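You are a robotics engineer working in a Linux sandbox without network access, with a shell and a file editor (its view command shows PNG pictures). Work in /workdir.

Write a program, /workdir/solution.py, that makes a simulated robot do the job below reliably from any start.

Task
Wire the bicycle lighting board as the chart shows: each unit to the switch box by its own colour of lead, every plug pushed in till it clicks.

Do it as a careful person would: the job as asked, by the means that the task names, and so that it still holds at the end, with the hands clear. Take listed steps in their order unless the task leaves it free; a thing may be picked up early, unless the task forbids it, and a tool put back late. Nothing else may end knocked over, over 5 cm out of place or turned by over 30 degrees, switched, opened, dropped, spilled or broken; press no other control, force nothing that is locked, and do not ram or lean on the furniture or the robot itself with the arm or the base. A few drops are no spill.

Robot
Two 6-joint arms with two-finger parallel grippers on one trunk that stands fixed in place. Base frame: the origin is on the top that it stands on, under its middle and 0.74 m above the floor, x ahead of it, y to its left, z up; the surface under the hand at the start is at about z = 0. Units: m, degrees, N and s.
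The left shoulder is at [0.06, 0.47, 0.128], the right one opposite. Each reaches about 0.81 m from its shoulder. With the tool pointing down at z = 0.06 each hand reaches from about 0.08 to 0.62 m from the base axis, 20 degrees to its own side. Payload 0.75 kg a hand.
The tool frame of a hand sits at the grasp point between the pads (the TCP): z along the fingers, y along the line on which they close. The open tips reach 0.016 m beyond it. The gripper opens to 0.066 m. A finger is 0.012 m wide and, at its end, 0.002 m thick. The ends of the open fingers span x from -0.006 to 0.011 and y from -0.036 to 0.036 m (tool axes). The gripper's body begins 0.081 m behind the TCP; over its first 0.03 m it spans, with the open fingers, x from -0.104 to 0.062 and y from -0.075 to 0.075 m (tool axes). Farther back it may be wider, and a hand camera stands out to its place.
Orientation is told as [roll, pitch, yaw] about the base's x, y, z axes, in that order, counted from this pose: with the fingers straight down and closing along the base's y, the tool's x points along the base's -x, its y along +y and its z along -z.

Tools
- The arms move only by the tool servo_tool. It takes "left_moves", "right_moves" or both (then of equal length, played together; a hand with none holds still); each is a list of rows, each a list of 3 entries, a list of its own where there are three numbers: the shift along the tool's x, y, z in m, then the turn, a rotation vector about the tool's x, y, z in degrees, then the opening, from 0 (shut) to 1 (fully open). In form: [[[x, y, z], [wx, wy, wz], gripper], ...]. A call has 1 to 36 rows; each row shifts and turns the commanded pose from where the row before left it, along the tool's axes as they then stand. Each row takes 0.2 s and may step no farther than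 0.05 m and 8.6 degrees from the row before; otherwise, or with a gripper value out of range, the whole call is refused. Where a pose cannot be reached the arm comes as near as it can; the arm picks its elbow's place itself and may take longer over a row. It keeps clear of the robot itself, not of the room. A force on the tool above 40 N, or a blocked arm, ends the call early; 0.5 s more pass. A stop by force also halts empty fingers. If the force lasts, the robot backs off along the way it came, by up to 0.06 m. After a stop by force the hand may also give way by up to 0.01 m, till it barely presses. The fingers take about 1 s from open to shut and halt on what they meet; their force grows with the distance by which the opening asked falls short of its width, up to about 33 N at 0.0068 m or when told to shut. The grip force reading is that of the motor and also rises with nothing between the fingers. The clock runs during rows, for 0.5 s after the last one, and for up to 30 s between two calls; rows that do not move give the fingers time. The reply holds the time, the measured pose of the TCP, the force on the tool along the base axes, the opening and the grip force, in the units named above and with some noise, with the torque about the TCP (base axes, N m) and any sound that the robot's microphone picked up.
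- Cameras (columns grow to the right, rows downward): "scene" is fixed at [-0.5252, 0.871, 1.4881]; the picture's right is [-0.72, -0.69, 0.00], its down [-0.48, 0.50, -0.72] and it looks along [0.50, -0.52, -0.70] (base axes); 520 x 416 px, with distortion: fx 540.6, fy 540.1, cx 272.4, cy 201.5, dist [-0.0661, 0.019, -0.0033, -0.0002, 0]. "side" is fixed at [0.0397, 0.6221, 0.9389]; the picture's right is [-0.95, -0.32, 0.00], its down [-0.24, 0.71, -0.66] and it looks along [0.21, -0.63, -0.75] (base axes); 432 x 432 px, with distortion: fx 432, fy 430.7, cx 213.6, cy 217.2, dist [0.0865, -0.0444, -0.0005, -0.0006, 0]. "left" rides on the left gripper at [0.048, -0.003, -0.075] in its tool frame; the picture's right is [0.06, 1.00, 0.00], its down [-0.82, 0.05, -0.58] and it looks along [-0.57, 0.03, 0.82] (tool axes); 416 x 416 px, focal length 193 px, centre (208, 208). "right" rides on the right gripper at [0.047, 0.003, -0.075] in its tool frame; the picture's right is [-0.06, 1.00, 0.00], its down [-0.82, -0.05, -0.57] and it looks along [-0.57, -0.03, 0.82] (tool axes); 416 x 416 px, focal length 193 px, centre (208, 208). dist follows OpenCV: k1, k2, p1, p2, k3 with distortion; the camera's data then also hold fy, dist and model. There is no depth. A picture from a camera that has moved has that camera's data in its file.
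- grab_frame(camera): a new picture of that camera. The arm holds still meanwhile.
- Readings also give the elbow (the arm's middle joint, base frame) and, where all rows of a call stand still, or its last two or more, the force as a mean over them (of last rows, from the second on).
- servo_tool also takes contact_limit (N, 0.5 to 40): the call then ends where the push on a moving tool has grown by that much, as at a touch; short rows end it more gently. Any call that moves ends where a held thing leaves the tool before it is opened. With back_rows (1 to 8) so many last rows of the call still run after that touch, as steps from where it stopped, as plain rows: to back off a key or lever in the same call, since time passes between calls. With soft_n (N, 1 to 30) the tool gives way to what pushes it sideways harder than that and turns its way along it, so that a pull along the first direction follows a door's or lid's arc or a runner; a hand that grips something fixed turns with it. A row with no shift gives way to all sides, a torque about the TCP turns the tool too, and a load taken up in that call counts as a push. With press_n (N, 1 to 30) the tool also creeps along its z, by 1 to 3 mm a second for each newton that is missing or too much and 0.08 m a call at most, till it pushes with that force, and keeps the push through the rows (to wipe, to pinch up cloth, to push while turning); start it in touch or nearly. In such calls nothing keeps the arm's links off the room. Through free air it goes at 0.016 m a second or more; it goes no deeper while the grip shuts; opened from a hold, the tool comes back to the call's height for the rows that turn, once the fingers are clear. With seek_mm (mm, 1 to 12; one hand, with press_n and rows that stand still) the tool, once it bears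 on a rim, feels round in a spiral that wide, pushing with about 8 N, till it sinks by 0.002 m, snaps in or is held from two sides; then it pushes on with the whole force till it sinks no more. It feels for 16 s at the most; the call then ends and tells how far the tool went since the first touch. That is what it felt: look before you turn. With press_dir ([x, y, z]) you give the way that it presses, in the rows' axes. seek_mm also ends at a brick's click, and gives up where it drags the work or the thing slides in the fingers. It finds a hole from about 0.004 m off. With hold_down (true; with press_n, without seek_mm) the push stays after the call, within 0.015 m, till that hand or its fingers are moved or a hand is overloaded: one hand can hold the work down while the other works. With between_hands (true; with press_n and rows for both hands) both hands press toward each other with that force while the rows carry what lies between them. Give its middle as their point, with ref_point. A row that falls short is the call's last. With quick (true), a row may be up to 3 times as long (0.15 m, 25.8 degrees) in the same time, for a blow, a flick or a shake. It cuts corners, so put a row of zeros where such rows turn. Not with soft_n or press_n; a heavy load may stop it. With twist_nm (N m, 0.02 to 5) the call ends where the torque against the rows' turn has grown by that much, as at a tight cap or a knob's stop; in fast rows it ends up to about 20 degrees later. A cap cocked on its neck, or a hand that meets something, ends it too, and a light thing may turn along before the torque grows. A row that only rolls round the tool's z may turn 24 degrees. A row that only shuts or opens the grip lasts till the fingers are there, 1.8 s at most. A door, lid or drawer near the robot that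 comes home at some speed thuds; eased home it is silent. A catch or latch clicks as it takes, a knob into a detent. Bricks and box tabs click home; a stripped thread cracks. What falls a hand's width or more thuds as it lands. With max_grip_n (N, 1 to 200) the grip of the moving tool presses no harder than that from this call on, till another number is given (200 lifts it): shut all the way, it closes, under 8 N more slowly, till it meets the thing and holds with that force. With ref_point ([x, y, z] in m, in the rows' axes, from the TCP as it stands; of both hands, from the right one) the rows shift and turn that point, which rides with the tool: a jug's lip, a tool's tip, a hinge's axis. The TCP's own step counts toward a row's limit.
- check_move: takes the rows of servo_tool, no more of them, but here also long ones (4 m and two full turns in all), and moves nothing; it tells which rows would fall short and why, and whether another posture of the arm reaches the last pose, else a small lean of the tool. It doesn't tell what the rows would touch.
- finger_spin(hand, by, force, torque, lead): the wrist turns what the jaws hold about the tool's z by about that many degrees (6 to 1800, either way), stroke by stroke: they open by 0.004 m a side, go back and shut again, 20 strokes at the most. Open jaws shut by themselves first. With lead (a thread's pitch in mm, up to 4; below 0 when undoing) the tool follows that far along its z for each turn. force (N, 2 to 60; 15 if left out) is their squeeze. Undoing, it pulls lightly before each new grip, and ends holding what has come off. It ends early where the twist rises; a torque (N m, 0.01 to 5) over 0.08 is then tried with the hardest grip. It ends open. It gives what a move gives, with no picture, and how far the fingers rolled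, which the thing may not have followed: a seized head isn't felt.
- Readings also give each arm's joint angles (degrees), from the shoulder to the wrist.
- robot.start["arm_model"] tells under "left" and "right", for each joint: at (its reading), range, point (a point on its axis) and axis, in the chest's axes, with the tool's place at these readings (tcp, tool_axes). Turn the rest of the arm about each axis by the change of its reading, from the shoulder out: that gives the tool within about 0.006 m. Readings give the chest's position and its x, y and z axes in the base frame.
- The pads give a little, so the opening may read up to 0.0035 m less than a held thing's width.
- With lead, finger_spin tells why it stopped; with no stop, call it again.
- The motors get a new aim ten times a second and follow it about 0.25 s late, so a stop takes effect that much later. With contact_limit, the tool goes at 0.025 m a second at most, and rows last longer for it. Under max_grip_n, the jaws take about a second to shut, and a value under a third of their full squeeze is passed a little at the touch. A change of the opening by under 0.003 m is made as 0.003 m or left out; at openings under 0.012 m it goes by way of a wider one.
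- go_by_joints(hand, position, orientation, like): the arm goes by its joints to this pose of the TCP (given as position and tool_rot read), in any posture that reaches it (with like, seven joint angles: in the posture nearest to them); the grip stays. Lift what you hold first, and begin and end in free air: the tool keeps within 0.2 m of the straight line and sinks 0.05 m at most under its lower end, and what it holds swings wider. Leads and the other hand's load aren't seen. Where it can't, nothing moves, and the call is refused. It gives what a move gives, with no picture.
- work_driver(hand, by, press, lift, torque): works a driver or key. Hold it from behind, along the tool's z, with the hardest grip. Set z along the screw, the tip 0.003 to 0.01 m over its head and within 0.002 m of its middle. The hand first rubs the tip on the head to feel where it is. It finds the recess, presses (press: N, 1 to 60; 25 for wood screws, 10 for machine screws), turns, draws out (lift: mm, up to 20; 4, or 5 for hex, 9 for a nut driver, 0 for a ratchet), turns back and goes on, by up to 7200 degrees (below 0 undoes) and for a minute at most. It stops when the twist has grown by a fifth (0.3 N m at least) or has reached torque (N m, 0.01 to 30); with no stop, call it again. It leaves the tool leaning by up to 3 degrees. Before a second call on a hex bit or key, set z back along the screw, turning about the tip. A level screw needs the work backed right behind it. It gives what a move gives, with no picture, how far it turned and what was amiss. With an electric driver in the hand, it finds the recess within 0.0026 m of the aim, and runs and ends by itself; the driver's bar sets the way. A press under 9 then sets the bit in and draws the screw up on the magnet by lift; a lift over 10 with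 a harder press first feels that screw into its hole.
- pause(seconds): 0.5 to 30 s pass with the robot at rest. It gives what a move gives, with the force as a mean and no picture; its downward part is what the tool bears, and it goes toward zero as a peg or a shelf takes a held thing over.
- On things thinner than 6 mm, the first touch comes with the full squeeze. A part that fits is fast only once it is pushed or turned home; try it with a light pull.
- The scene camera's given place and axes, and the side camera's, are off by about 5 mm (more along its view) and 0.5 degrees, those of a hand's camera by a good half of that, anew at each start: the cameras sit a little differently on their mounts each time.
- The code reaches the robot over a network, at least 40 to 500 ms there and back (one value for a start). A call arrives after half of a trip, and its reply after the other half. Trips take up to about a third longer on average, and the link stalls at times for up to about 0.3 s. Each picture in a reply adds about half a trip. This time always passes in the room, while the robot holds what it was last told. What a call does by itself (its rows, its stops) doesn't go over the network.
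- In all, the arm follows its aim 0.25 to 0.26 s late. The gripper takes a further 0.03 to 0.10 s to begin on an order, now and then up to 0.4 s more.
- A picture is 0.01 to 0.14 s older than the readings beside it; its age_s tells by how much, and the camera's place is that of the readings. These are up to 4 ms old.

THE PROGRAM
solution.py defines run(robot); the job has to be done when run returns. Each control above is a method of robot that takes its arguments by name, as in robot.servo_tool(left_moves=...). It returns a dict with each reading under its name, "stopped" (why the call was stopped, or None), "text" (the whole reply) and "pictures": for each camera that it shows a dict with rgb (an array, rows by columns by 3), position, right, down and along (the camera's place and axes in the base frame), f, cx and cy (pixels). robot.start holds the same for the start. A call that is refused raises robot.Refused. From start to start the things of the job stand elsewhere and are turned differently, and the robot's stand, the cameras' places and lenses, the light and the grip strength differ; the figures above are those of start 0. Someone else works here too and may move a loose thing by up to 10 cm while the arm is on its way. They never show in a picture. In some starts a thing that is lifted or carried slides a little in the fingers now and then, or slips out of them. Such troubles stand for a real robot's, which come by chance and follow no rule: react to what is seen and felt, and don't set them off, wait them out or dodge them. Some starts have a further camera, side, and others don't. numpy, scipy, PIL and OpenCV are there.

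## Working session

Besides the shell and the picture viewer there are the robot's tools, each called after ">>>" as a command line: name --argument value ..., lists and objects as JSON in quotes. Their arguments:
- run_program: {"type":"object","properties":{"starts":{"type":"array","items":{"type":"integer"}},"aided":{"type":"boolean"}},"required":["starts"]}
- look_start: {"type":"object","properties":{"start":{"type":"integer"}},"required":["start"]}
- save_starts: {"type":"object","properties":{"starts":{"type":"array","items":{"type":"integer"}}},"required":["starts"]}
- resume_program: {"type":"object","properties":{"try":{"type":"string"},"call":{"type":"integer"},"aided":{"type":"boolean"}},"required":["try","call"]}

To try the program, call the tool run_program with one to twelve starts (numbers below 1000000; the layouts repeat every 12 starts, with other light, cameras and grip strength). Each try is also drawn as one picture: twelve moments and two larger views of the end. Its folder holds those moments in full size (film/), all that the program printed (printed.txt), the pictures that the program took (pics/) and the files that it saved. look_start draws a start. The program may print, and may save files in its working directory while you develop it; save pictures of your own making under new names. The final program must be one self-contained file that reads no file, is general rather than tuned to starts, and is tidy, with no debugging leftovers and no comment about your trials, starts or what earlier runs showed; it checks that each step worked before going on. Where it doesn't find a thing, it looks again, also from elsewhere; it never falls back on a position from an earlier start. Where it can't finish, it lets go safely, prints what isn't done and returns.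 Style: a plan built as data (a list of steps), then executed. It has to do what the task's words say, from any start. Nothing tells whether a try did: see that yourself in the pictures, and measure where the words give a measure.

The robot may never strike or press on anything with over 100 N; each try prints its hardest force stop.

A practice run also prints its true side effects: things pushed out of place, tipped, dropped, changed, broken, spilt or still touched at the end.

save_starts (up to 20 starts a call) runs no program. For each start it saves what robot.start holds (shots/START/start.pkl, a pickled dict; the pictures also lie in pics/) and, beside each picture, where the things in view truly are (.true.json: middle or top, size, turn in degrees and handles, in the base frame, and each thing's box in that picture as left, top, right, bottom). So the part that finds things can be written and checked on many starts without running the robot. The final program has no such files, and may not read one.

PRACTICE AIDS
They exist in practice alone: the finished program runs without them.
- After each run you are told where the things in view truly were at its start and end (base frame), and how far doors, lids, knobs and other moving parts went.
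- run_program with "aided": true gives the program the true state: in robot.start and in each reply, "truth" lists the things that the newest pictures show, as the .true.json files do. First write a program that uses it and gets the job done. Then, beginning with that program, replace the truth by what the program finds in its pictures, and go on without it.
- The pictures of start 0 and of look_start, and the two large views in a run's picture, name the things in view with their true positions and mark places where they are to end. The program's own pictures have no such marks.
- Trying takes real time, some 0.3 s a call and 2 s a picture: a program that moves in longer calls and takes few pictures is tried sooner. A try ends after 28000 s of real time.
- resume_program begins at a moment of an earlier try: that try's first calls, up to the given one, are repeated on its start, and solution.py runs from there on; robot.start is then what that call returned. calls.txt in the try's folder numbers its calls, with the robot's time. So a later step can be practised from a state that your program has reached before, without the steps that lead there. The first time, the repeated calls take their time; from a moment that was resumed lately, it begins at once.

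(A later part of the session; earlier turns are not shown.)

```bash
cd /workdir; cat dev/p1_geom.py dev/p2_board.py dev/p3_plugs.py
```

```text
from collections import Counter
from itertools import combinations, permutations

import cv2
import numpy as np
from scipy.ndimage import maximum_filter1d
from scipy.spatial import cKDTree
from scipy.spatial.transform import Rotation

# Board frame: origin on the table under the middle socket, x into the face, y to the left, z up.
SOCKETS = {"DYNAMO": 0.215, "BATTERY": 0.140, "DYN": 0.072, "BATT": 0.036, "HEAD": 0.0, "TAIL": -0.036,
           "HORN": -0.072, "HEADLAMP": -0.145, "TAIL LAMP": -0.220, "HORN UNIT": -0.290}
SOCKET_Z, RING_R, HOLE_R = 0.045, 0.0085, 0.0033
PANEL_Y, PANEL_Z = 0.095, (0.0082, 0.0842)
FACE_Y, FACE_TOP = (-0.329, 0.259), 0.089
# Boxes (low corner, high corner) round the board, its units and the chart behind it.
OBSTACLES = np.array([[[0, -0.329, 0], [0.08, 0.259, 0.089]], [[0, -0.32, 0], [0.06, -0.195, 0.15]],
                      [[0, -0.18, 0], [0.07, -0.11, 0.165]], [[0, -0.09, 0], [0.07, 0.09, 0.11]],
                      [[0, 0.11, 0], [0.07, 0.17, 0.13]], [[0.015, 0.195, 0], [0.05, 0.235, 0.175]],
                      [[0.13, -0.4, 0], [0.3, 0.4, 0.5]]])

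DOWN = np.diag([-1.0, 1.0, -1.0])
JOINTS = [0, 1, 3, 4, 5, 6]
OPEN = 0.066
GAIN = 2
ELBOW = (42, 165)
AHEAD, UP = np.array([1.0, 0, 0]), np.array([0, 0, 1.0])
GRIP = np.array([0, 0, 0.0125])
STIFFNESS = np.array([80, 300, 300, 75, 150, 25.0])


class Trouble(Exception):
    """A step did not work out."""


def turn(vector):
    return cv2.Rodrigues(np.asarray(vector, float))[0]


def turn_of(matrix):
    return Rotation.from_matrix(matrix).as_rotvec()


def orthonormal(matrix):
    u, _, v = np.linalg.svd(matrix)
    return u @ v


def heading(yaw):
    return np.array([np.cos(yaw), np.sin(yaw), 0.0])


def wrap(angle):
    return (angle + np.pi) % (2 * np.pi) - np.pi


def attitude(yaw, tilt, roll=0.0):
    """Tool axes that face along yaw, the fingers tilted forward from straight down, rolled about the facing."""
    return turn([0, 0, yaw]) @ turn([roll, 0, 0]) @ turn([0, -tilt, 0]) @ DOWN


def angles_of(rot):
    """The yaw, tilt and roll for which attitude gives these tool axes."""
    return np.array([np.arctan2(-rot[0, 1], rot[1, 1]), np.arctan2(-rot[2, 0], -rot[2, 2]), np.arcsin(rot[2, 1])])


class Chain:
    """Kinematics of one arm in the base frame."""

    def __init__(self, start, hand):
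        model, chest = start["arm_model"][hand], np.array(start["chest position"])
        self.zero = np.radians(model["at"])[JOINTS]
        self.limits = np.radians(model["range"])[JOINTS]
        self.points = np.array(model["point"])[JOINTS] + chest
        self.axes = np.array(model["axis"])[JOINTS]
        self.axes /= np.linalg.norm(self.axes, axis=1, keepdims=True)
        self.tcp = np.array(model["tcp"]) + chest
        self.tool = orthonormal(np.array(model["tool_axes"]).T)

    def links(self, q):
        rot, shift, axes, points = np.eye(3), np.zeros(3), [], []
        for axis, point, angle in zip(self.axes, self.points, q - self.zero):
            axes.append(rot @ axis)
            points.append(rot @ point + shift)
            step = turn(axis * angle)
            shift = shift + rot @ (point - step @ point)
            rot = rot @ step
        return rot @ self.tcp + shift, rot @ self.tool, np.array(axes), np.array(points)

    def forward(self, q):
        return self.links(q)[:2]

    def inverse(self, position, rot, q):
        """Joint angles near q for this pose, or None."""
        for _ in range(40):
            p, r, axes, points = self.links(q)
            error = np.r_[position - p, 0.2 * turn_of(rot @ r.T)]
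            if np.abs(error).max() < 1e-6:
                return q
            jac = np.r_[np.cross(axes, p - points).T, 0.2 * axes.T]
            step = np.linalg.solve(jac.T @ jac + 1e-6 * np.eye(6), jac.T @ error)
            q = q + step * min(1.0, 0.4 / np.abs(step).max())
        return None


class Camera:
    """A pinhole camera with its picture; rot holds its right, down and viewing axes as columns."""

    def __init__(self, rgb, position, rot, focal, centre):
        self.rgb, self.position, self.rot, self.focal, self.centre = rgb, position, rot, focal, centre

    @classmethod
    def of(cls, data):
        axes = orthonormal(np.stack([data["right"], data["down"], data["along"]], 1))
        return cls(data["rgb"], np.array(data["position"]), axes, data["f"], np.array([data["cx"], data["cy"]]) - 0.5)

    def within(self, origin, axes):
        """The same camera told in another frame."""
        return Camera(self.rgb, axes.T @ (self.position - origin), axes.T @ self.rot, self.focal, self.centre)

    def project(self, points):
        local = (points - self.position) @ self.rot
        depth = local[..., 2:]
        return np.where(depth > 0.01, local[..., :2] / np.maximum(depth, 0.01) * self.focal + self.centre, -1e4)

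    def ray(self, pixels):
        flat = (np.asarray(pixels, float) - self.centre) / self.focal
        return np.concatenate([flat, np.ones_like(flat[..., :1])], -1) @ self.rot.T

    def on_plane(self, pixels, axis, level):
        ray = self.ray(pixels)
        return self.position + ray * ((level - self.position[axis]) / ray[..., axis:axis + 1])

    def sees(self, points, margin=2):
        pixels = self.project(points)
        return ((pixels >= margin) & (pixels <= self.rgb.shape[0] - 1 - margin)).all(-1)

    def sample(self, image, points):
        return sample(image, self.project(points))

    def pixel_size(self, point):
        return ((point - self.position) @ self.rot[:, 2]) / self.focal


def sample(image, pixels):
    """Bilinear values of an image at an array of pixels."""
    grid = pixels.reshape(-1, pixels.shape[-2], 2).astype(np.float32)
    values = cv2.remap(image, grid[..., 0], grid[..., 1], cv2.INTER_LINEAR, borderMode=cv2.BORDER_REPLICATE)
    return values.reshape(pixels.shape[:-1] + image.shape[2:])


def peak(scores):
    """Best value of a score map and its place (row, column) to a fraction of a cell."""
    at = np.array(np.unravel_index(scores.argmax(), scores.shape))
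    place = at.astype(float)
    for axis, step in enumerate(np.eye(scores.ndim, dtype=int)):
        if 0 < at[axis] < scores.shape[axis] - 1:
            low, mid, high = (scores[tuple(at + k * step)] for k in (-1, 0, 1))
            place[axis] += 0.5 * (low - high) / min(low - 2 * mid + high, -1e-9)
    return float(scores.max()), place


def face_grid(ys, zs):
    y, z = np.meshgrid(ys, zs)
    return np.stack([np.zeros_like(y), y, z], -1)


def face_shade(points):
    """How bright the board's face is painted at these points."""
    y, z = points[..., 1], points[..., 2]
    shade = np.where((abs(y) < PANEL_Y) & (z > PANEL_Z[0]) & (z < PANEL_Z[1]), 0.28, 1.0)
    off = np.hypot(abs(y[..., None] - np.array(list(SOCKETS.values()))).min(-1), z - SOCKET_Z)
    return np.where(off < HOLE_R, 0.18, np.where(off < RING_R, 0.72, shade)).astype(np.float32)


def grey_of(camera):
    return camera.rgb.astype(np.float32).mean(-1)


def search_face(camera):
    """The origin and yaw of the board's face at which its row of sockets fits a picture best."""
    cell, grey = 0.002, np.log(grey_of(camera) + 10)

    def detail(image):
        return cv2.GaussianBlur(image, (0, 0), 0.8) - cv2.GaussianBlur(image, (0, 0), 4.0)

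    ys, zs = np.arange(-0.17, 0.1701, cell), np.arange(0.030, 0.0561, cell)
    model = detail(np.log(face_shade(face_grid(ys, np.arange(0.0, 0.087, cell)))))[15:15 + len(zs)]
    wide = face_grid(np.arange(-0.42, 0.42, cell), np.arange(-0.02, 0.106, cell))
    best = (-1.0, None, None)
    for yaw in np.radians(np.arange(-20, 21, 2)):
        rot = turn([0, 0, yaw])
        for ahead in np.arange(0.12, 0.42, 0.008):
            origin = np.r_[camera.position[:2], 0.0] + ahead * heading(yaw)
            score, at = peak(cv2.matchTemplate(detail(camera.sample(grey, wide @ rot.T + origin)), model, cv2.TM_CCOEFF_NORMED))
            if score > best[0]:
                shift = wide[0, 0] + [0, at[1] * cell - ys[0], at[0] * cell - zs[0]]
                best = (score, origin + rot @ shift, yaw)
    return best[1:]


def find_ring(camera, grey, y, reach, least=0.8):
    """Pixel of the socket near y on the face, or None."""
    cell, half, centre = 0.0005, 24, np.array([0.0, y, SOCKET_Z])
    blur = camera.pixel_size(centre) / cell
    view = centre - camera.position
    slant = view[0] / np.linalg.norm(view)
    if not 0 < blur < 4.5 or slant < 0.4 or not camera.sees(centre, 8):
        return None
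    span = int(reach / cell)
    steps = np.arange(-half - span, half + span + 1) * cell
    grid = face_grid(y + steps, SOCKET_Z + steps)
    model = cv2.GaussianBlur(face_shade(grid), (0, 0), 0.8 * blur, sigmaY=0.8 * blur / slant ** 0.5)
    scores = cv2.matchTemplate(camera.sample(grey, grid), model[span:-span, span:-span], cv2.TM_CCOEFF_NORMED)
    score, at = peak(scores)
    if score < least or min(at) < 1 or max(at) > 2 * span - 1:
        return None
    return camera.project(centre + [0, (at[1] - span) * cell, (at[0] - span) * cell])


def find_panel_edge(camera, grey, point, outward):
    """Pixel where the dark panel's edge crosses the line through point, or None."""
    size = camera.pixel_size(point)
    if not 0 < size < 0.0016 or not camera.sees(point, 8):
        return None
    across = np.arange(-0.0045, 0.00451, 0.00025)
    along = np.cross([1.0, 0, 0], outward)
    grid = point + across[:, None] * outward + np.linspace(-0.003, 0.003, 5)[:, None, None] * along
    strips = camera.sample(grey, grid)
    profile = strips.mean(0)
    dark, light = profile[:5].mean(), profile[-8:].max()
    if not 2.2 * dark < light < 6 * dark or strips.std(0).max() > 0.1 * (light - dark):
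        return None
    rise = np.flatnonzero(profile > (dark + light) / 2)[0]
    if not 6 < rise < len(across) - 6:
        return None
    at = np.interp((dark + light) / 2, profile[rise - 1:rise + 1], across[rise - 1:rise + 1])
    return camera.project(point + at * outward)


def board_marks(camera, reach, edges):
    """Marks of the face in a picture, as rows of: point on the face, pixel, weighted direction in which it counts."""
    grey, marks = grey_of(camera), []
    for y in SOCKETS.values():
        pixel = find_ring(camera, grey, y, reach)
        if pixel is not None:
            marks += [[0, y, SOCKET_Z, *pixel, 1, 0], [0, y, SOCKET_Z, *pixel, 0, 1]]
    spots = [([0, y, z], [0, 0, side]) for z, side in zip(PANEL_Z, (-1, 1)) for y in (-0.08, -0.055, 0.055, 0.08)]
    for point, outward in (np.array(spot, float) for spot in spots if edges):
        pixel = find_panel_edge(camera, grey, point, outward)
        if pixel is not None:
            du, dv = camera.project(point + [0, 0.005, 0]) - camera.project(point)
            marks.append([*point, *pixel, *(0.6 * np.array([-dv, du]) / np.hypot(du, dv))])
    return np.array(marks).reshape(-1, 7)


class Calibration:
    """Joint offsets, camera mount and board pose that best explain all pictures of the board from one hand."""

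    SPREAD = np.r_[np.radians([0.001, 0.7, 0.7, 3, 3, 2]), [0.003, 0.003, 0.004], np.radians([0.3] * 3),
                   0.1, 0.1, 0.004, np.radians([0.4, 0.4, 20])]

    def __init__(self, chain, mounted):
        self.chain, self.mounted = chain, mounted
        self.begin(np.zeros(3), 0.0)

    def begin(self, origin, yaw):
        """Starts afresh from a guess of the board's place."""
        self.prior = np.r_[np.zeros(12), origin[:2], 0, 0, 0, yaw]
        self.values, self.shots = self.prior.copy(), []

    def to_board(self, position, rot, values=None):
        values = self.values if values is None else values
        back = turn(values[15:]).T
        return back @ (position - values[12:15]), back @ rot

    def to_base(self, position, rot):
        forth = turn(self.values[15:])
        return forth @ position + self.values[12:15], forth @ rot

    def tool(self, q):
        return self.to_board(*self.chain.forward(q + self.values[:6]))

    def joints(self, position, rot, near):
        q = self.chain.inverse(*self.to_base(position, rot), near + self.values[:6])
        return None if q is None else q - self.values[:6]

    def camera(self, q, rgb=None, values=None):
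        """The true camera in the board frame at these joint readings."""
        values, mounted = self.values if values is None else values, self.mounted
        position, rot = self.chain.forward(q + values[:6])
        axes = rot @ mounted.rot
        position = position + rot @ mounted.position + axes @ values[6:9]
        return Camera(rgb, *self.to_board(position, axes @ turn(values[9:12]), values), mounted.focal, mounted.centre)

    def misses(self, values):
        return np.concatenate([((self.camera(q, None, values).project(marks[:, :3]) - marks[:, 3:5]) * marks[:, 5:]).sum(1)
                               for q, marks in self.shots])

    def sockets_seen(self):
        return len({y for _, marks in self.shots for _, y, z in marks[:, :3] if z == SOCKET_Z})

    def fit(self, tolerances):
        """Robust least squares; returns the median miss in pixels."""
        for tolerance in tolerances:
            miss = self.misses(self.values)
            weight = 1 / (0.3 * np.sqrt(1 + (miss / tolerance) ** 2))
            jac = np.stack([self.misses(self.values + 1e-6 * unit) - miss for unit in np.eye(18)], 1) * 1e6 * weight[:, None]
            slope = jac.T @ (miss * weight) + (self.values - self.prior) / self.SPREAD ** 2
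            self.values -= np.linalg.solve(jac.T @ jac + np.diag(self.SPREAD ** -2), slope)
        return np.median(abs(self.misses(self.values)))


# The chart leans behind the board. Its rows, from the top, each join a unit to a socket of the switch box by a coloured bar.
CHART_ROWS = [("DYNAMO", "DYN"), ("BATTERY", "BATT"), ("HEADLAMP", "HEAD"), ("TAIL LAMP", "TAIL"), ("HORN UNIT", "HORN")]
INKS = {"black": (0.3, 0.3, 0.3), "red": (0.72, 0.32, 0.31), "yellow": (0.95, 0.85, 0.43), "blue": (0.3, 0.4, 0.6), "white": (0.88, 0.88, 0.88)}


def chart_wiring(camera):
    """The two sockets for each colour of lead as the chart shows them, or None if its bars are not plain to see."""
    y, z = np.meshgrid(np.arange(-0.10, 0.03, 0.002), np.arange(0.386, 0.17, -0.001))
    strip = camera.sample(camera.rgb.astype(np.float32), np.stack([0.085 + 0.3 * z, y, z], -1))
    lines, pitch = np.percentile(cv2.blur(strip, (1, 3)), 70, axis=1), 42
    lines /= maximum_filter1d(lines, pitch, axis=0) + 1
    bars = min((lines[first::pitch][:len(CHART_ROWS)] for first in range(pitch)), key=np.sum)
    gaps = {order: np.linalg.norm(bars - [INKS[colour] for colour in order], axis=1) for order in permutations(INKS)}
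    colours = min(gaps, key=lambda order: gaps[order].sum())
    log('chart', gaps[colours].round(2), colours)
    return dict(zip(colours, CHART_ROWS)) if gaps[colours].max() < 0.38 else None


# Colours relative to the table top beside them, with the range of shading in which each is met.
TINTS = {"black": ((0.37, 0.33, 0.31), 0.2, 1.25), "red": ((1.42, 0.45, 0.38), 0.55, 1.15),
         "yellow": ((1.84, 1.30, 0.37), 0.55, 1.15), "blue": ((0.39, 0.51, 0.79), 0.55, 1.25),
         "white": ((1.95, 1.60, 1.36), 0.72, 1.25), "table": ((1.0, 1.0, 1.0), 0.66, 1.12)}
BARREL_R, BARREL_HALF, PLUG_HALF, CORD_R = 0.006, 0.013, 0.023, 0.002
TIP_ROW = 155


def table_colour(camera, rgb):
    """The colour that the bare table would have at each pixel."""
    rows, columns = np.mgrid[:rgb.shape[0], :rgb.shape[1]]
    pixels = np.stack([columns, rows], -1)[:TIP_ROW:3, ::3].reshape(-1, 2)
    points = camera.on_plane(pixels, 2, 0.0)
    bare = (camera.ray(pixels)[:, 2] < 0) & (abs(points[:, 0] + 0.185) < 0.175) & (abs(points[:, 1] + 0.03) < 0.33)
    pixels = pixels[bare] if bare.sum() > 200 else pixels

    def terms(u, v):
        u, v = u / 208.0 - 1, v / 208.0 - 0.4
        return np.stack([np.ones_like(u), u, v, u * u, u * v, v * v], -1)

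    values, basis = np.log(rgb[pixels[:, 1], pixels[:, 0]] + 1), terms(*pixels.T)
    fitted = np.median(values, 0)
    for tolerance in (0.2, 0.12, 0.08, 0.06):
        weight = 1 / (1 + (np.linalg.norm(values - fitted, axis=1, keepdims=True) / tolerance) ** 2) ** 2
        factors = np.linalg.solve(basis.T @ (basis * weight) + np.diag([0, 1, 1, 3, 3, 3]), basis.T @ (values * weight))
        fitted = basis @ factors
    return np.exp(np.clip(terms(columns, rows) @ factors, fitted.min(0), fitted.max(0))).astype(np.float32)


def colour_maps(camera):
    """For each lead colour and the table, how surely each pixel shows it (0.5 on its outline)."""
    rgb = cv2.GaussianBlur(camera.rgb.astype(np.float32), (0, 0), 0.6)
    ratio, gaps = rgb / table_colour(camera, rgb), []
    for tint, darkest, brightest in TINTS.values():
        tint = np.array(tint, np.float32)
        shade = np.clip(ratio @ tint / (tint @ tint), darkest, brightest)
        gaps.append(np.linalg.norm(ratio - shade[..., None] * tint, axis=-1) + 0.01)
    rivals = [np.min(gaps[:k] + gaps[k + 1:], 0) for k in range(len(gaps))]
    return {name: rival / (rival + gap) for name, gap, rival in zip(TINTS, gaps, rivals)}


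def axis_of(poses):
    """Unit vectors toward the pin; a plug's pose is the barrel's middle (x, y, z), its yaw and its rise."""
    yaw, rise = poses[..., 3], poses[..., 4]
    return np.stack([np.cos(yaw) * np.cos(rise), np.sin(yaw) * np.cos(rise), np.sin(rise)], -1)


def outline_samples():
    """Rows of: place along the plug, across it and up its rim, the outward way along and across, and weight."""
    rows = []
    for side in (-1, 1):
        rows += [(s, side * BARREL_R, 0, 0, side, 1.0) for s in np.linspace(-0.011, 0.011, 6)]
        rows += [(s, side * r, 0, 0, side, 0.7) for s, r in ((-0.0175, 0.0034), (-0.0205, 0.0029))]
        rows += [(BARREL_HALF, side * w, np.sqrt(BARREL_R ** 2 - w ** 2), 1, 0, 1.6) for w in (0.0012, 0.003, 0.0043)]
        rows.append((-BARREL_HALF, side * 0.005, -0.0033, -1, 0.5 * side, 1.0))
    return np.array(rows)


OUTLINE = outline_samples()
REAR_OUTLINE = OUTLINE[OUTLINE[:, 0] < 0]
REAR_OUTLINE[REAR_OUTLINE[:, 3] < 0, 5] = 2.5


def plug_fit(camera, sure, poses, samples=OUTLINE):
    """How well plugs at these poses fill their outlines in a colour map and stay within them; 1 is perfect."""
    centre, axis = poses[:, None, :3], axis_of(poses)[:, None]
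    along, across, up, out_along, out_across, weight = samples.T[:, :, None]
    view = centre + along * axis - camera.position
    distance = np.linalg.norm(view, axis=-1, keepdims=True)
    side = np.cross(axis, view / distance)
    sine = np.maximum(np.linalg.norm(side, axis=-1, keepdims=True), 0.2)
    side /= sine
    rim = np.cross(axis, side) * np.sign((view * axis).sum(-1, keepdims=True))
    edge = centre + along * axis + across * side + up * rim
    outward = (out_along * axis / sine + out_across * side) * np.clip(distance / camera.focal, 0.0006, 0.0014)
    inside = np.mean([camera.sample(sure, edge - k * outward) for k in (0.5, 1.2, 2.0)], 0)
    outside = np.mean([camera.sample(sure, edge + k * outward) for k in (0.5, 1.2, 2.0)], 0)
    return (inside - outside) @ weight[:, 0] / weight.sum()


def climb(score, start, spread, rounds=7, count=150):
    """Maximises a batched score by sampling ever closer round the best guesses."""
    random, best, spread = np.random.default_rng(0), np.array(start, float), np.array(spread, float)
    for _ in range(rounds):
        tries = best + random.normal(size=(count, len(best))) * spread
        tries[0] = best
        elite = tries[np.argsort(-score(tries))[:count // 10]]
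        best, spread = elite.mean(0), 0.25 * spread + 0.9 * elite.std(0)
    return best, float(score(best[None])[0])


def lying_plugs(camera, sure, least=0.35):
    """Poses and scores of the plugs of one colour that lie on the table in front of the board."""
    cell = 0.002
    x, y = np.meshgrid(np.arange(-0.40, -0.004, cell), np.arange(-0.40, 0.31, cell), indexing="ij")
    points = np.stack([x, y, np.full_like(x, BARREL_R)], -1)
    shown = camera.sees(points, 4) & (camera.project(points)[..., 1] < TIP_ROW)
    coloured = ((camera.sample(sure, points) > 0.5) & shown).astype(np.uint8)
    bulky = cv2.dilate(cv2.erode(coloured, np.ones((13, 13))), np.ones((21, 21)))
    blobs = cv2.GaussianBlur((coloured > bulky).astype(np.float32), (0, 0), 0.004 / cell)
    found = []
    for _ in range(12):
        at = np.unravel_index(blobs.argmax(), blobs.shape)
        if blobs[at] < 0.55:
            break
        blobs[np.hypot(x - x[at], y - y[at]) < 0.018] = 0
        starts = np.array([[*(points[at] + s * heading(yaw)), yaw, 0] for yaw in np.radians(np.arange(0, 360, 10))
                           for s in (-0.006, -0.003, 0, 0.003, 0.006)])
        first = starts[plug_fit(camera, sure, starts).argmax()]
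        pose, score = max((climb(lambda p: plug_fit(camera, sure, p), first + [0, 0, 0, flip, 0], [0.002, 0.002, 0, 0.1, 0])
                           for flip in (0, np.pi)), key=lambda fit: fit[1])
        ends = pose[:3] + np.outer([-PLUG_HALF, PLUG_HALF - 0.005], axis_of(pose))
        if score > least and camera.sees(ends).all() and all(np.linalg.norm(pose[:2] - other[:2]) > 0.009 for other, _ in found):
            pose[3] = wrap(pose[3])
            found.append((pose, score))
    return found
```

```bash
cd /workdir; cat dev/p4_ground.py dev/p5_hand.py
```

```text
COLOURS = [name for name in TINTS if name != "table"]


def socket_point(name):
    return np.array([0, SOCKETS[name], SOCKET_Z])


def in_plug_frame(plug, along, across):
    """A grid of points on the table round a lying plug."""
    along, across = np.meshgrid(np.arange(*along, 0.001), np.arange(*across, 0.001), indexing="ij")
    return np.r_[plug[:2], CORD_R] + along[..., None] * heading(plug[3]) + across[..., None] * heading(plug[3] + np.pi / 2)


class Ground:
    """What was last seen on the table in front of the board: the colour of each cell and the loose plugs."""

    CELL, CORNER, SHAPE = 0.001, np.array([-0.40, -0.40]), (394, 695)

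    def __init__(self):
        x, y = np.indices(self.SHAPE) * self.CELL + self.CORNER[:, None, None]
        self.points = np.stack([x, y, np.full_like(x, CORD_R)], -1)
        self.shade = np.zeros(self.SHAPE + (len(COLOURS),), np.float32)
        self.plugs = {colour: [] for colour in COLOURS}
        self.usable = np.pad(np.ones(np.subtract(self.SHAPE, 2), bool), 1)

    def leave_out(self, centre, radius):
        self.usable &= np.linalg.norm(self.points[..., :2] - centre[:2], axis=-1) > radius

    def cells(self, points):
        index = np.round((np.asarray(points)[..., :2] - self.CORNER) / self.CELL).astype(int)
        return tuple(np.moveaxis(np.clip(index, 0, np.array(self.SHAPE) - 1), -1, 0))

    def update(self, camera, fixed):
        """Takes in a picture from above; fixed tells the colour of the plug in each filled socket."""
        maps = colour_maps(camera)
        shown = in_view(camera, self.points, 2) & self.usable
        for k, colour in enumerate(COLOURS):
            self.shade[shown, k] = camera.sample(maps[colour], self.points)[shown]
            found = [plug for plug in loose_plugs(camera, maps[colour], colour, fixed)
                     if self.usable[self.cells(plug)] and in_view(camera, plug[:3], 10)]
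            kept = [plug for plug in self.plugs[colour] if not in_view(camera, plug[:3], 22)
                    and all(np.linalg.norm(plug[:2] - new[:2]) > 0.012 for new in found)]
            self.plugs[colour] = found + kept

    def taken(self, but=None):
        return (self.shade[..., [k for k, colour in enumerate(COLOURS) if colour != but]] > 0.5).any(-1)

    def clutter(self, plug, along, across):
        """The area (in square millimetres) that leads cover in a box beside a plug."""
        return int(self.taken()[self.cells(in_plug_frame(plug, along, across))].sum())

    def room(self, but=None):
        """How far each cell is from the nearest lead or from the robot's feet."""
        free = (self.usable & ~self.taken(but)).astype(np.uint8)
        return cv2.distanceTransform(free, cv2.DIST_L2, 5) * self.CELL

    def pieces(self, colour, least):
        """Labels of the connected stretches of one colour that cover at least so many cells."""
        _, labels, stats, _ = cv2.connectedComponentsWithStats((self.shade[..., COLOURS.index(colour)] > 0.49).astype(np.uint8))
        return labels * (stats[labels, cv2.CC_STAT_AREA] >= least)

    def far_end(self, colour, anchors):
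        """The point of a lead that lies farthest from these points, or from the board."""
        cord = self.points[self.pieces(colour, 150) > 0]
        if not len(cord):
            raise Trouble(f"the {colour} lead is not in sight")
        return cord[(np.linalg.norm(cord - anchors[0], axis=1) if anchors else -cord[:, 0]).argmax()]

    def stretches(self, colour, near):
        """Poses of straight stretches of a cord with room beside them, the nearest to a point first."""
        cord = self.points[self.pieces(colour, 150) > 0]
        cost = np.linalg.norm(cord - near, axis=1) + 5 * np.maximum(0.02 - self.room(colour)[self.cells(cord)], 0)
        for point in cord[np.argsort(cost)[::25]]:
            close = cord[np.linalg.norm(cord - point, axis=1) < 0.016, :2]
            _, spread, axes = np.linalg.svd(close - close.mean(0), full_matrices=False)
            if len(close) > 60 and spread[1] < 0.28 * spread[0]:
                yield np.r_[close.mean(0), BARREL_R, np.arctan2(*(axes[0] * np.sign(axes[0, 0]))[::-1]), 0]

    def crossings(self):
        """Where one lead hides a stretch of another, as (upper colour, lower colour, point)."""
        solid, found = {colour: self.pieces(colour, 300) > 0 for colour in COLOURS}, []
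        for lower in COLOURS:
            labels = self.pieces(lower, 50)
            for one, other in combinations([np.argwhere(labels == n) for n in np.unique(labels)[1:]], 2):
                gaps, nearest = cKDTree(one).query(other)
                line = np.linspace(one[nearest[gaps.argmin()]], other[gaps.argmin()], 15).round().astype(int)
                found += [(upper, lower, self.CORNER + line[7] * self.CELL) for upper in COLOURS
                          if upper != lower and gaps.min() < 50 and solid[upper][tuple(line.T)].mean() > 0.35]
        return found


def in_view(camera, points, margin):
    """Whether points show in the part of the picture that the fingers leave free."""
    return camera.sees(points, margin) & (camera.project(points)[..., 1] < TIP_ROW - margin)


def loose_plugs(camera, sure, colour, fixed, least=0.42):
    """The lying plugs of one colour in a picture, without those that sit in sockets."""
    seated = [camera.project(socket_point(name) - [BARREL_HALF, 0, 0]) for name in fixed if fixed[name] == colour]
    return [plug for plug, _ in lying_plugs(camera, sure, least)
            if all(np.linalg.norm(camera.project(plug[:3]) - pixel) > 12 for pixel in seated)]


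def seat_gap(camera, sure, name):
    """How far the plug in a socket stands off the face, and how well a plug fits the picture there."""
    gaps, sides = (grid.ravel() for grid in np.meshgrid(np.arange(-0.004, 0.0111, 0.0005), np.arange(-0.003, 0.0031, 0.0005)))
    poses = np.c_[socket_point(name) + np.outer(-BARREL_HALF - gaps, AHEAD) + np.outer(sides, [0, 1, 0]), np.zeros((len(gaps), 2))]
    scores = plug_fit(camera, sure, poses, REAR_OUTLINE)
    return gaps[scores.argmax()], scores.max()


TRAVEL_Z, PICK_OPENING = 0.085, 0.021
SLIDE, STALL = np.radians(0.08), np.radians(7)
TIPS = np.array([(x, side * (PICK_OPENING / 2 + 0.003), 0.016) for x in (-0.006, 0.006) for side in (-1, 1)])
BODY = np.array([(x, y, z) for x in (-0.035, 0.015, 0.062) for y in np.linspace(-0.075, 0.075, 5) for z in (-0.072, -0.11)]
                + [(x, y, -0.103) for x in (-0.104, -0.07) for y in np.linspace(-0.06, 0.06, 5)])


def is_clear(position, rot, margin=0.006):
    """Whether the gripper keeps off the board and what stands on and behind it."""

    def gap(hull):
        points = (position + hull @ rot.T)[:, None]
        return np.linalg.norm(np.maximum(np.maximum(OBSTACLES[:, 0] - points, points - OBSTACLES[:, 1]), 0), axis=-1).min()

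    return gap(TIPS) > 0.002 and gap(BODY) > margin


def spares(position, rot, points):
    """Whether the opened fingers keep off plugs at these points as they come down to this pose."""
    x, y, z = np.moveaxis((points[:, None] - position - np.outer([0, 0.02, 0.04], UP)) @ rot, -1, 0)
    back = 0.016 - z
    return not ((back > -0.007) & (abs(y) < PICK_OPENING / 2 + 0.009 + 0.4 * back) & (abs(x - 0.1 * back) < 0.015 + 0.2 * back)).any()


class Hand:
    """One arm with its camera, moved in the board frame."""

    def __init__(self, robot, name):
        self.robot, self.name = robot, name
        self.chain = Chain(robot.start, name)
        self.opening, self.lead, self.slack = OPEN, np.zeros(6), np.zeros(6)
        self.heard = set()
        self.take(robot.start)
        self.calibration = Calibration(self.chain, Camera.of(robot.start["pictures"][name]).within(*self.chain.forward(self.q)))

    def take(self, reply):
        self.width, self.force = reply[self.name + "_grip_width"], np.array(reply[self.name + "_wrist_force"])
        sounds = " ".join(line for line in reply["text"].splitlines() if line.startswith("heard"))
        self.heard |= {sound for sound in ("snap", "click", "pop") if sound in sounds}
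        rot = Rotation.from_euler("xyz", reply[self.name + "_tool_rot"], degrees=True).as_matrix() @ DOWN
        rough = np.radians(reply[self.name + "_joint angles"])[JOINTS]
        exact = self.chain.inverse(np.array(reply[self.name + "_position"]), rot, rough)
        self.q = rough if exact is None else exact

    def pose(self):
        return self.calibration.tool(self.q)

    def band(self, q):
        """How far the motors' aim may lead each joint before friction lets it follow."""
        reach = np.linalg.norm((self.chain.forward(q)[0] - self.chain.points[1])[:2])
        return np.radians([0.1, 1.4 * max(reach, 0.28), 0.24, 0.12, 0.2, 0.08])

    def joints_for(self, position, rot, near=None):
        q = self.calibration.joints(position, rot, self.q if near is None else near)
        usable = q is not None and (q > self.chain.limits[:, 0]).all() and (q < self.chain.limits[:, 1]).all()
        return q if usable else None

    def from_shoulder(self, points):
        return np.linalg.norm((points - self.calibration.to_board(self.chain.points[0], DOWN)[0])[..., :2], axis=-1)

    def azimuth(self, position):
        ahead = self.calibration.to_base(position, DOWN)[0] - self.chain.points[0]
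        return np.arctan2(ahead[1], ahead[0])

    def wrist_yaw(self, position, yaw):
        """The same yaw counted within the half turn that the wrist has to either side."""
        return self.azimuth(position) + wrap(yaw - self.azimuth(position))

    def reaches(self, position, rot):
        """Whether the arm takes this pose with ease and without meeting its own shoulder."""
        body = position + BODY @ rot.T
        if (self.from_shoulder(body)[body[:, 2] < 0.2] < 0.1).any():
            return False
        near = np.radians([0, 15, 90, 0, 60, 0])
        near[0] = self.azimuth(position)
        near[5] = wrap(near[0] - angles_of(rot)[0])
        q = self.joints_for(position, rot, near)
        return q is not None and ELBOW[0] < np.degrees(q[2]) < ELBOW[1] and np.degrees(q[4]) > 8 and abs(np.degrees(q[5])) < 168

    def send(self, rows):
        try:
            reply = self.robot.servo_tool(**{self.name + "_moves": rows})
        except self.robot.Refused as refusal:
            raise Trouble(f"a move was refused: {refusal}") from refusal
        self.take(reply)
        if reply["stopped"]:
            self.lead = self.slack = np.zeros(6)
        return reply["stopped"]

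    def grip(self, opening):
        self.opening, rows = opening, [[[0, 0, 0], [0, 0, 0], opening / OPEN]]
        if self.send(rows):
            self.send(rows)

    def give(self, q, force):
        """How far the joints bend when the finger tips bear this force."""
        position, rot, axes, points = self.chain.links(q)
        return np.cross(axes, position + rot @ GRIP - points) @ force / STIFFNESS

    def strength(self):
        """The hardest push toward the board that the arm keeps up before it counts as blocked."""
        return STALL / abs(self.give(self.q, AHEAD)).max()

    def rows_through(self, aims):
        poses = [self.chain.forward(aims[0])]
        for start, end in zip(aims, aims[1:]):
            position, rot = self.chain.forward(end)
            count = 1 + int(max(np.linalg.norm(position - poses[-1][0]) / 0.042,
                                np.linalg.norm(turn_of(poses[-1][1].T @ rot)) / np.radians(7.5)))
            poses += [self.chain.forward(start + (end - start) * (k + 1) / count) for k in range(count)]
        return [[(r0.T @ (p1 - p0)).tolist(), np.degrees(turn_of(r0.T @ r1)).tolist(), self.opening / OPEN]
                for (p0, r0), (p1, r1) in zip(poses, poses[1:])]

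    def move(self, *path, opening=None, pace=0.03, push=None, wait=0):
        """Goes straight through the poses of path and there presses with the force push; returns why it stopped, if it did."""
        self.opening = self.opening if opening is None else opening
        (position, rot), q, slack, before = self.pose(), self.q, self.slack, self.q
        aims = [q + self.lead]
        for end, end_rot in path:
            spin = turn_of(rot.T @ end_rot)
            count = int(max(1, np.ceil(np.linalg.norm(end - position) / pace), np.ceil(np.linalg.norm(spin) / np.radians(5.5))))
            for share in np.arange(1, count + 1) / count:
                goal = self.joints_for(position + share * (end - position), rot @ turn(share * spin), q)
                if goal is None:
                    raise Trouble(f"a pose is beyond the {self.name} arm's reach")
                q, slack = goal, np.clip(slack + GAIN * (goal - q), -self.band(goal), self.band(goal))
                aims.append(q + slack + (0 if push is None else self.give(q, push)))
            position, rot = end, end_rot
        rows = self.rows_through(aims + aims[-1:] * wait)
        for first in range(0, len(rows), 36):
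            stopped = self.send(rows[first:first + 36])
            if stopped:
                return stopped
        self.lead, self.slack = aims[-1] - self.q, slack
        if push is None:
            band, sliding = self.band(self.q), (self.q - before) * np.sign(slack) > SLIDE
            self.lead = self.slack = np.where(sliding, np.sign(slack) * band, np.clip(self.lead, -band, band))
        return None

    def go(self, *path, **options):
        """A move through free air, which has to arrive."""
        stopped = self.move(*path, **options)
        if stopped or np.linalg.norm(self.pose()[0] - path[-1][0]) > 0.025:
            raise Trouble(stopped or "the hand fell short of its goal")

    def travel(self, position, rot, height=TRAVEL_Z, via=(), **options):
        """Goes up to height, across by the points of via, and down to the given pose, swinging wide of the board if need be."""
        here, now = self.pose()
        start, end = np.r_[here, angles_of(now)], np.r_[position, angles_of(rot)]
        start[3] = self.q[0] - self.q[5] + wrap(start[3] - self.q[0] + self.q[5])
        end[3] = self.wrist_yaw(position, end[3])
        for back in (0, -0.12, -0.16):
            above = [np.r_[min(pose[0], back), pose[1], max(pose[2], height), pose[3:]] for pose in (start, end)]
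            between = [np.r_[point, angles] for point, angles in zip(via, np.linspace(start[3:], end[3:], len(via)))]
            stops, path = [start, above[0], *between, above[1], end], []
            for one, other in zip(stops, stops[1:]):
                count = int(np.ceil(max(np.linalg.norm(other[:3] - one[:3]) / 0.028, abs(other[3:] - one[3:]).max() / 0.085)))
                path += [(pose[:3], attitude(*pose[3:])) for pose in np.linspace(one, other, count + 1)[1:]]
            if all(is_clear(*pose, 0.002) for pose in path):
                break
        self.go(*path, wait=2, **options)

    def lower(self, position, rot):
        """Sinks to the given pose in ever smaller steps and eases off at a touch; returns how far above it the hand stays."""
        self.go((position + 0.008 * UP, rot), pace=0.012, wait=1)
        resting = self.force[2]
        for height in (0.005, 0.003, 0.0015, 0.0):
            if self.move((position + height * UP, rot), wait=1):
                break
            if self.force[2] > resting + 6:
                self.move((self.pose()[0] + 0.0008 * UP, rot), wait=1)
                break
        return self.pose()[0][2] - position[2]

    def picture(self):
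        """A new picture with its camera in the board frame; the camera's place is also the freshest reading of the arm."""
        camera, mounted = Camera.of(self.robot.grab_frame(camera=self.name)["pictures"][self.name]), self.calibration.mounted
        rot = camera.rot @ mounted.rot.T
        q = self.chain.inverse(camera.position - rot @ mounted.position, rot, self.q)
        if q is not None:
            self.q, self.lead = q, self.lead + self.q - q
        return self.calibration.camera(self.q, camera.rgb)

    def learn(self, camera):
        """Refines the calibration by what a picture shows of the board; returns the picture with its camera refined."""
        calibration = self.calibration
        rough = len(calibration.shots) < 4
        marks = board_marks(camera, 0.014 if rough else 0.005, not rough)
        if len(marks) >= 4:
            calibration.shots.append((self.q, marks))
            miss = calibration.fit([8, 3, 1, 0.5] if len(calibration.shots) < 8 else [0.5])
            log('look', len(marks), round(miss, 2), np.degrees(calibration.values[1:6]).round(2), (calibration.values[6:9] * 1e3).round(1), calibration.values[12:15].round(4), np.degrees(calibration.values[15:]).round(2))
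        return calibration.camera(self.q, camera.rgb)

    def look(self):
        return self.learn(self.picture())
```

```bash
cd /workdir; sed -n 1,300p dev/p6_job.py
```

```text
TILTS, ROLLS = np.radians([20, 27, 35, 42]), np.radians([0, 10, -10, 20, -20, 30, -30])
PIN_LENGTH, CORD_LENGTH, SPAN = 0.010, 0.37, 0.285
SEATED_GAP, CLICKS = 0.0022, {"snap", "click"}
PARK_X, VIEW_HEIGHT, ROUNDS = -0.24, 0.27, 30
# Poses of the hand as x, y, z, yaw, tilt and roll; the first list is in the base frame.
SEARCH_POSES = [(0.30, -0.18, 0.2, 0, 25), (0.34, -0.14, 0.22, 0, 25), (0.24, -0.1, 0.2, 0, 25), (0.26, -0.3, 0.22, 10, 30)]
BOARD_POSES = [(-0.12, -0.03, 0.13, 0, 25), (-0.12, -0.2, 0.11, 20, 20, 10), (-0.12, -0.06, 0.06, 0, 35),
               (-0.12, 0.09, 0.09, -15, 15, 12), (-0.10, 0.02, 0.06, 20, 15, -10), (-0.07, -0.02, 0.045, 0, 15),
               (-0.11, -0.24, 0.06, -20, 12, -10)]
CHART_POSES = [(-0.10, -0.035, 0.2, 0, 45), (-0.06, -0.02, 0.25, 0, 55), (-0.15, 0.05, 0.22, -8, 50)]
VIEWS = [(-0.095, -0.2), (-0.095, 0.1), (-0.2, 0.1), (-0.305, 0.12), (-0.305, -0.07), (-0.2, -0.18)]
# A push as (force, height of the hand): it grows, then rocks the plug down and up, and ends with the hardest.
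PUSHES = ([(force, 0) for force in range(1, 20, 2)] + [(19, 0.001 * mm) for mm in (-1, -2, -3, -4, -2, 0, 1, 2, 3, 4, 2, 0)]
          + [(22, -0.001), (25, -0.001)])
HALF_TURN = np.array([0, 0, 0, np.pi, 0])
AIM_HEIGHTS = (-0.0008, -0.0033, 0.0017)


def pose_of(x, y, z, yaw=0, tilt=0, roll=0):
    return np.array([x, y, z], float), attitude(*np.radians([yaw, tilt, roll]))


def grip_pose(plug, tilt, roll, behind=0.004):
    """The tool's pose with the finger tips round a level plug, so far behind its barrel's middle."""
    rot = attitude(plug[3], tilt, roll)
    below = BARREL_R - 0.0008 - 0.006 * (np.sin(tilt) + abs(np.sin(roll)))
    return plug[:3] - behind * heading(plug[3]) - (0.016 - below / np.cos(tilt) / np.cos(roll)) * rot[:, 2], rot


def hover_pose(position, rot):
    return position - 0.05 * rot[:, 2] + 0.022 * heading(angles_of(rot)[0]), rot


def loop_covers(sockets, plug):
    """Whether a lead between two sockets would come to lie on or round this plug."""
    low, high = sorted(SOCKETS[name] for name in sockets)
    radius = (high - low) / 2
    straight = 2 * PLUG_HALF - PIN_LENGTH + (CORD_LENGTH - np.pi * radius) / 2
    return any(np.hypot(min(x + straight - 0.015, 0), y - low - radius) < radius + margin
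               for (x, y, _), margin in ((plug[:3], 0.045), (plug[:3] + PLUG_HALF * axis_of(plug), 0.03)))


def in_the_way(colour, sockets, plugs, pins):
    """The loose plugs, as (colour, plug) and uppermost first, that must go before this lead can be wired."""
    movers, visited = [], {colour}

    def uncover(lower):
        for upper in [upper for upper, under in pins if under == lower and upper not in visited]:
            visited.add(upper)
            uncover(upper)
            movers.extend((upper, plug) for plug in plugs[upper] if plug[0] > PARK_X + 0.025)

    uncover(colour)
    for other in plugs:
        covered = [(other, plug) for plug in plugs[other] if loop_covers(sockets, plug)]
        if covered and other not in visited:
            visited.add(other)
            uncover(other)
            movers += covered
    return movers


def anchor_of(name):
    """Where the cord leaves a plug that sits in this socket."""
    return socket_point(name) - (2 * PLUG_HALF - PIN_LENGTH) * AHEAD


def dragged(plug, name):
    """Where a lying plug ends when the other end of its lead goes into this socket, and how far it is dragged."""
    pull = np.r_[anchor_of(name)[:2] - plug[:2], 0, 0, 0]
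    way = max(np.linalg.norm(pull) - SPAN, 0)
    return plug + way * pull / np.linalg.norm(pull), way


def first_pair(plugs, sockets):
    """The plug to take first, its socket, and the plug left lying: the cord is drawn away from that one without dragging it far."""
    plugs, sockets = sorted(plugs, key=lambda plug: plug[1]), sorted(sockets, key=SOCKETS.get)
    ahead, behind = (-1, 0) if SOCKETS[sockets[-1]] - plugs[0][1] > plugs[-1][1] - SOCKETS[sockets[0]] else (0, -1)
    return plugs[ahead], sockets[ahead if dragged(plugs[behind], sockets[ahead])[1] < 0.02 else behind], plugs[behind]


def arch(start, end, anchor):
    """Points on a way that leads round behind a seated plug, so high that the cord between the two hangs free."""
    polar = [(np.linalg.norm((point - anchor)[:2]), np.arctan2(point[1] - anchor[1], anchor[0] - point[0])) for point in (start, end)]
    return [anchor + [-radius * np.cos(angle), radius * np.sin(angle), np.sqrt(np.clip(0.265 ** 2 - radius ** 2, 0.04 ** 2, 0.17 ** 2))]
            for radius, angle in np.linspace(*polar, 12)[1:]]


def effort(order, wiring, plugs, pins):
    """How much setting aside and dragging it takes to wire the leads in this order."""
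    plugs, total = dict(plugs), 0.0
    for done, colour in enumerate(order):
        if len(plugs[colour]) == 2:
            _, name, twin = first_pair(plugs[colour], wiring[colour])
            twin, way = dragged(twin, name)
            total += 20 * way * sum(loop_covers(wiring[other], twin) for other in order[:done])
        for other, plug in in_the_way(colour, wiring[colour], plugs, pins):
            parked = np.array([PARK_X, max(plug[1], -0.15), BARREL_R, 0, 0])
            total += 0.15 + abs(plug[0] - parked[0]) + 4 * abs(plug[1] - parked[1])
            plugs[other] = [parked if each is plug else each for each in plugs[other]]
            pins = [pin for pin in pins if pin[0] != other]
        plugs[colour], pins = [], [pin for pin in pins if colour not in pin]
    return total


class Hold:
    """How a plug sits in the fingers: its barrel's middle and its pin's tip in the tool frame, and the tilt at which it is level."""

    def __init__(self, colour, plug, position, rot):
        axis = rot.T @ heading(plug[3])
        self.colour, self.tilt = colour, np.arctan2(axis[2], -axis[0])
        self.centre = rot.T @ (plug[:3] - position) * [1, 0, 1]
        self.level = attitude(0, self.tilt)
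        self.tip = self.centre + PLUG_HALF * self.level[0]
        self.ahead = self.rise = np.inf


class Job:
    def __init__(self, robot):
        self.hand, self.ground = Hand(robot, "right"), Ground()
        self.wiring, self.filled, self.home, self.tried = {}, {}, set(), {}
        self.hold, self.count, self.finger_y, self.tugged = None, Counter(), [], []

    def find_board(self):
        """Finds the board and calibrates the arm and its camera on it."""
        hand, calibration = self.hand, self.hand.calibration
        for pose in SEARCH_POSES:
            calibration.begin(np.zeros(3), 0.0)
            hand.go(pose_of(*pose), wait=2)
            calibration.begin(*search_face(hand.picture()))
            hand.look()
            if calibration.sockets_seen() < 3:
                continue
            for view in BOARD_POSES:
                hand.go(pose_of(*view), wait=2)
                hand.look()
            log('face', calibration.prior[12:], calibration.sockets_seen(), calibration.fit([0.5]))
            if calibration.sockets_seen() >= len(SOCKETS) - 2 and calibration.fit([0.5]) < 0.4:
                for foot, radius in ((hand.chain.points[0], 0.125), (np.zeros(3), 0.055)):
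                    self.ground.leave_out(calibration.to_board(foot, DOWN)[0], radius)
                return
        raise Trouble("the board was not found")

    def read_chart(self):
        for pose in CHART_POSES:
            self.hand.travel(*pose_of(*pose))
            self.wiring = chart_wiring(self.hand.picture())
            if self.wiring:
                return
        raise Trouble("the chart could not be read")

    def easy_roll(self, place, rolls=ROLLS):
        """The first roll at which the pose that place gives for it is within reach and clear of the board."""
        return next((roll for roll in rolls if is_clear(*place(roll)) and self.hand.reaches(*place(roll))), None)

    def look_down(self, x, y):
        """Looks at the table from above x, y, or from as near there as the arm gets, and notes what lies on it."""
        for share in np.linspace(0, 1, 11):
            eye = (1 - share) * np.array([x, y, VIEW_HEIGHT]) + share * np.array([-0.18, -0.03, VIEW_HEIGHT])

            def place(roll):
                rot = attitude(0, np.radians(5), roll)
                return eye - rot @ self.hand.calibration.mounted.position, rot

            roll = self.easy_roll(place, ROLLS[:5])
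            if roll is not None:
                self.hand.travel(*place(roll), opening=OPEN)
                break
        camera = self.hand.look()
        self.ground.update(camera, self.filled)
        note('down', cam=camera.__dict__, filled=dict(self.filled))
        return camera

    def survey(self):
        for view in VIEWS:
            self.look_down(*view)
        log('SURVEY', {c: [(*(p[:2] * 1e3).round().astype(int).tolist(), round(np.degrees(p[3]))) for p in v] for c, v in self.ground.plugs.items() if v}, self.pins())
        note('survey')

    def free_sockets(self, colour):
        return [name for name in self.wiring[colour] if name not in self.filled]

    def loose(self):
        return {colour: plugs if self.free_sockets(colour) else [] for colour, plugs in self.ground.plugs.items()}

    def pins(self):
        """Pairs of leads (upper, lower) where the upper lies across the lower near one of its plugs."""
        plugs = self.loose()
        return sorted({(upper, lower) for upper, lower, point in self.ground.crossings()
                       if any(np.linalg.norm(plug[:2] - point) < 0.11 for plug in plugs[lower])})

    def sight(self, colour, plug):
        """Looks down on a plug and returns where it lies now."""
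        self.look_down(plug[0] - 0.03, plug[1])
        near = [each for each in self.ground.plugs[colour] if np.linalg.norm(each[:2] - plug[:2]) < 0.05]
        if not near:
            raise Trouble(f"a {colour} plug is no longer where it was")
        return min(near, key=lambda each: np.linalg.norm(each[:2] - plug[:2]))

    def is_crowded(self, plug):
        """Whether a cord passes where the fingers have to go."""
        sides = [self.ground.clutter(plug, (-0.016, 0.014), across) for across in ((0.009, 0.015), (-0.014, -0.008))]
        log('crowd', sides)
        return max(sides) > 18

    def is_hemmed_in(self, target):
        """Whether a finger would come down on another plug."""
        others = [plug for plugs in self.loose().values() for plug in plugs if np.linalg.norm(plug[:2] - target[:2]) > 0.008]
        points = [plug[:3] + along * axis_of(plug) for plug in others for along in np.linspace(-PLUG_HALF, BARREL_HALF, 10)]
        along, across, _ = ((np.reshape(points, (-1, 3)) - target[:3]) @ turn(target[3] * UP)).T
        return ((abs(along + 0.004) < 0.011) & (abs(across) < PICK_OPENING / 2 + 0.005)).any()

    def is_backward(self, plug):
        """Whether the wrist could not turn this plug to the board by the short way."""
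        return wrap(plug[3]) < self.hand.azimuth(plug[:3]) - np.radians(150)

    def can_grip(self, position, rot):
        seated = np.array([socket_point(name) - back * AHEAD for name in self.filled for back in (0.006, 0.02, 0.034)]).reshape(-1, 3)
        return is_clear(position, rot) and spares(position, rot, seated) and self.hand.reaches(position, rot)

    def grasp_for(self, plug):
        """The most upright pose from which the fingers get at a lying plug, or None."""
        poses = (grip_pose(plug, tilt, roll) for tilt in TILTS for roll in ROLLS[:5])
        return next((pose for pose in poses if self.can_grip(*pose) and self.can_grip(*hover_pose(*pose))), None)

    def way_in(self, plug, position, rot):
        """Where beside a crowded plug the fingers come down, so as to push cords off rather than straddle them."""
        side = heading(plug[3] + np.pi / 2)
        offsets = [offset for offset in (0.025, -0.025, 0.035, -0.035) if self.can_grip(position + offset * side, rot)]
        return side * min(offsets, default=0, key=lambda offset: self.ground.clutter(plug, (-0.03, 0.008), (offset - 0.014, offset + 0.014)))

    def hover(self, target):
        """Brings the hand over something that it is to grip, and looks."""
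        pose = self.grasp_for(target)
        if pose is None:
            raise Trouble("a plug lies where the fingers cannot get at it")
        self.hand.travel(*hover_pose(*pose), opening=0.04)
        return self.hand.look()

    def take(self, colour, target, crowded=False):
        """Goes down from above, grips a plug or cord and lifts it a little."""
        hand, pose = self.hand, self.grasp_for(target)
        if pose is None:
            raise Trouble("a plug lies where the fingers cannot get at it")
        position, rot = pose[0] - pose[1][:, 1] * np.median(self.finger_y or [0]), pose[1]
        aside = self.way_in(target, position, rot) if crowded else np.zeros(3)
        hand.go((position + aside + 0.045 * UP, rot), (position + aside + 0.02 * UP, rot), opening=PICK_OPENING, pace=0.015, wait=1)
        hand.go((position + 0.02 * UP, rot), (position + 0.014 * UP, rot), pace=0.008, wait=1)
        if hand.lower(position, rot) > 0.007:
            raise Trouble("a finger came down on something")
        log('down', ((hand.pose()[0] - position) * 1e3).round(1), hand.force, 'aside', (aside * 1e3).round(), np.degrees(angles_of(rot)).round())
        hand.grip(0.0)
        position, rot = hand.pose()
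        self.hold = Hold(colour, target, position, rot)
        log('grip', hand.width, (self.hold.centre * 1e3).round(1), np.degrees(self.hold.tilt).round(1))
        hand.go((position + 0.02 * UP, rot), pace=0.01, wait=1)

    def pick(self, colour, plug, reverse=False):
        """Grips a lying plug, if need be from its pin's side."""
        flip, crowded = reverse * HALF_TURN, self.is_crowded(plug)
        camera = self.hover(plug + flip)
        sure = colour_maps(camera)[colour]
        seen, score = climb(lambda poses: plug_fit(camera, sure, poses), plug, [0.003, 0.003, 0, 0.08, 0])
        log('hover', colour, (plug[:2] * 1e3).round(), round(np.degrees(plug[3])), ((seen - plug)[:2] * 1e3).round(1), round(np.degrees(seen[3] - plug[3])), round(score, 2))
        note('hover', cam=camera.__dict__, plug=plug, seen=seen, colour=colour)
        if score < 0.25:
            raise Trouble(f"a {colour} plug is no longer where it was")
        self.ground.plugs[colour] = [each for each in self.ground.plugs[colour] if np.linalg.norm(each[:2] - plug[:2]) > 0.012]
        self.take(colour, seen + flip, crowded)
        if self.hand.width < 0.006:
            raise Trouble(f"the fingers missed a {colour} plug")

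    def tug(self, colour, near, nearest_x=-0.15):
        """Moves a lead by its cord, taken close to a point, so that a plug that is hidden or hemmed in comes free."""
        self.look_down(near[0] - 0.03, near[1])
        for stretch in self.ground.stretches(colour, near):
            if any(np.linalg.norm(stretch[:2] - tried) < 0.02 for tried in self.tugged[-3:]):
                continue
            for target in (stretch, stretch + HALF_TURN):
                if not self.is_backward(target) and not self.is_hemmed_in(target) and self.grasp_for(target):
                    log('TUG', colour, (target[:2] * 1e3).round(), round(np.degrees(target[3])))
                    self.tugged.append(stretch[:2])
                    self.hover(target)
                    self.take(colour, target)
                    self.put_down(target, wrap(target[3]), min(max(target[0] - 0.07, -0.27), nearest_x))
                    self.ground.plugs[colour] = []
                    raise Trouble(f"the {colour} lead had to be drawn clear")

    def free_spot(self, colour, near, yaw, nearest_x, but=None):
        """A place close to near, behind nearest_x, with room for a plug and the fingers."""
        points, room = self.ground.points[5::10, 5::10], self.ground.room(but)[5::10, 5::10]
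        for twin in self.ground.plugs[colour]:
            room = np.minimum(room, np.linalg.norm(points - twin[:3], axis=-1) - 0.02)
        cost = np.linalg.norm(points[..., :2] - near[:2], axis=-1) + 6 * np.maximum(0.028 - room, 0)
        for name in set(self.wiring[colour]) & set(self.filled):
            cost += 6 * np.maximum(np.linalg.norm(points - socket_point(name), axis=-1) - 0.3, 0)
        x, y, _ = np.moveaxis(points, -1, 0)
        allowed = (x > -0.29) & (x < nearest_x + 0.005) & (y > -0.33) & (y < 0.25) & (self.hand.from_shoulder(points) > 0.22)
```

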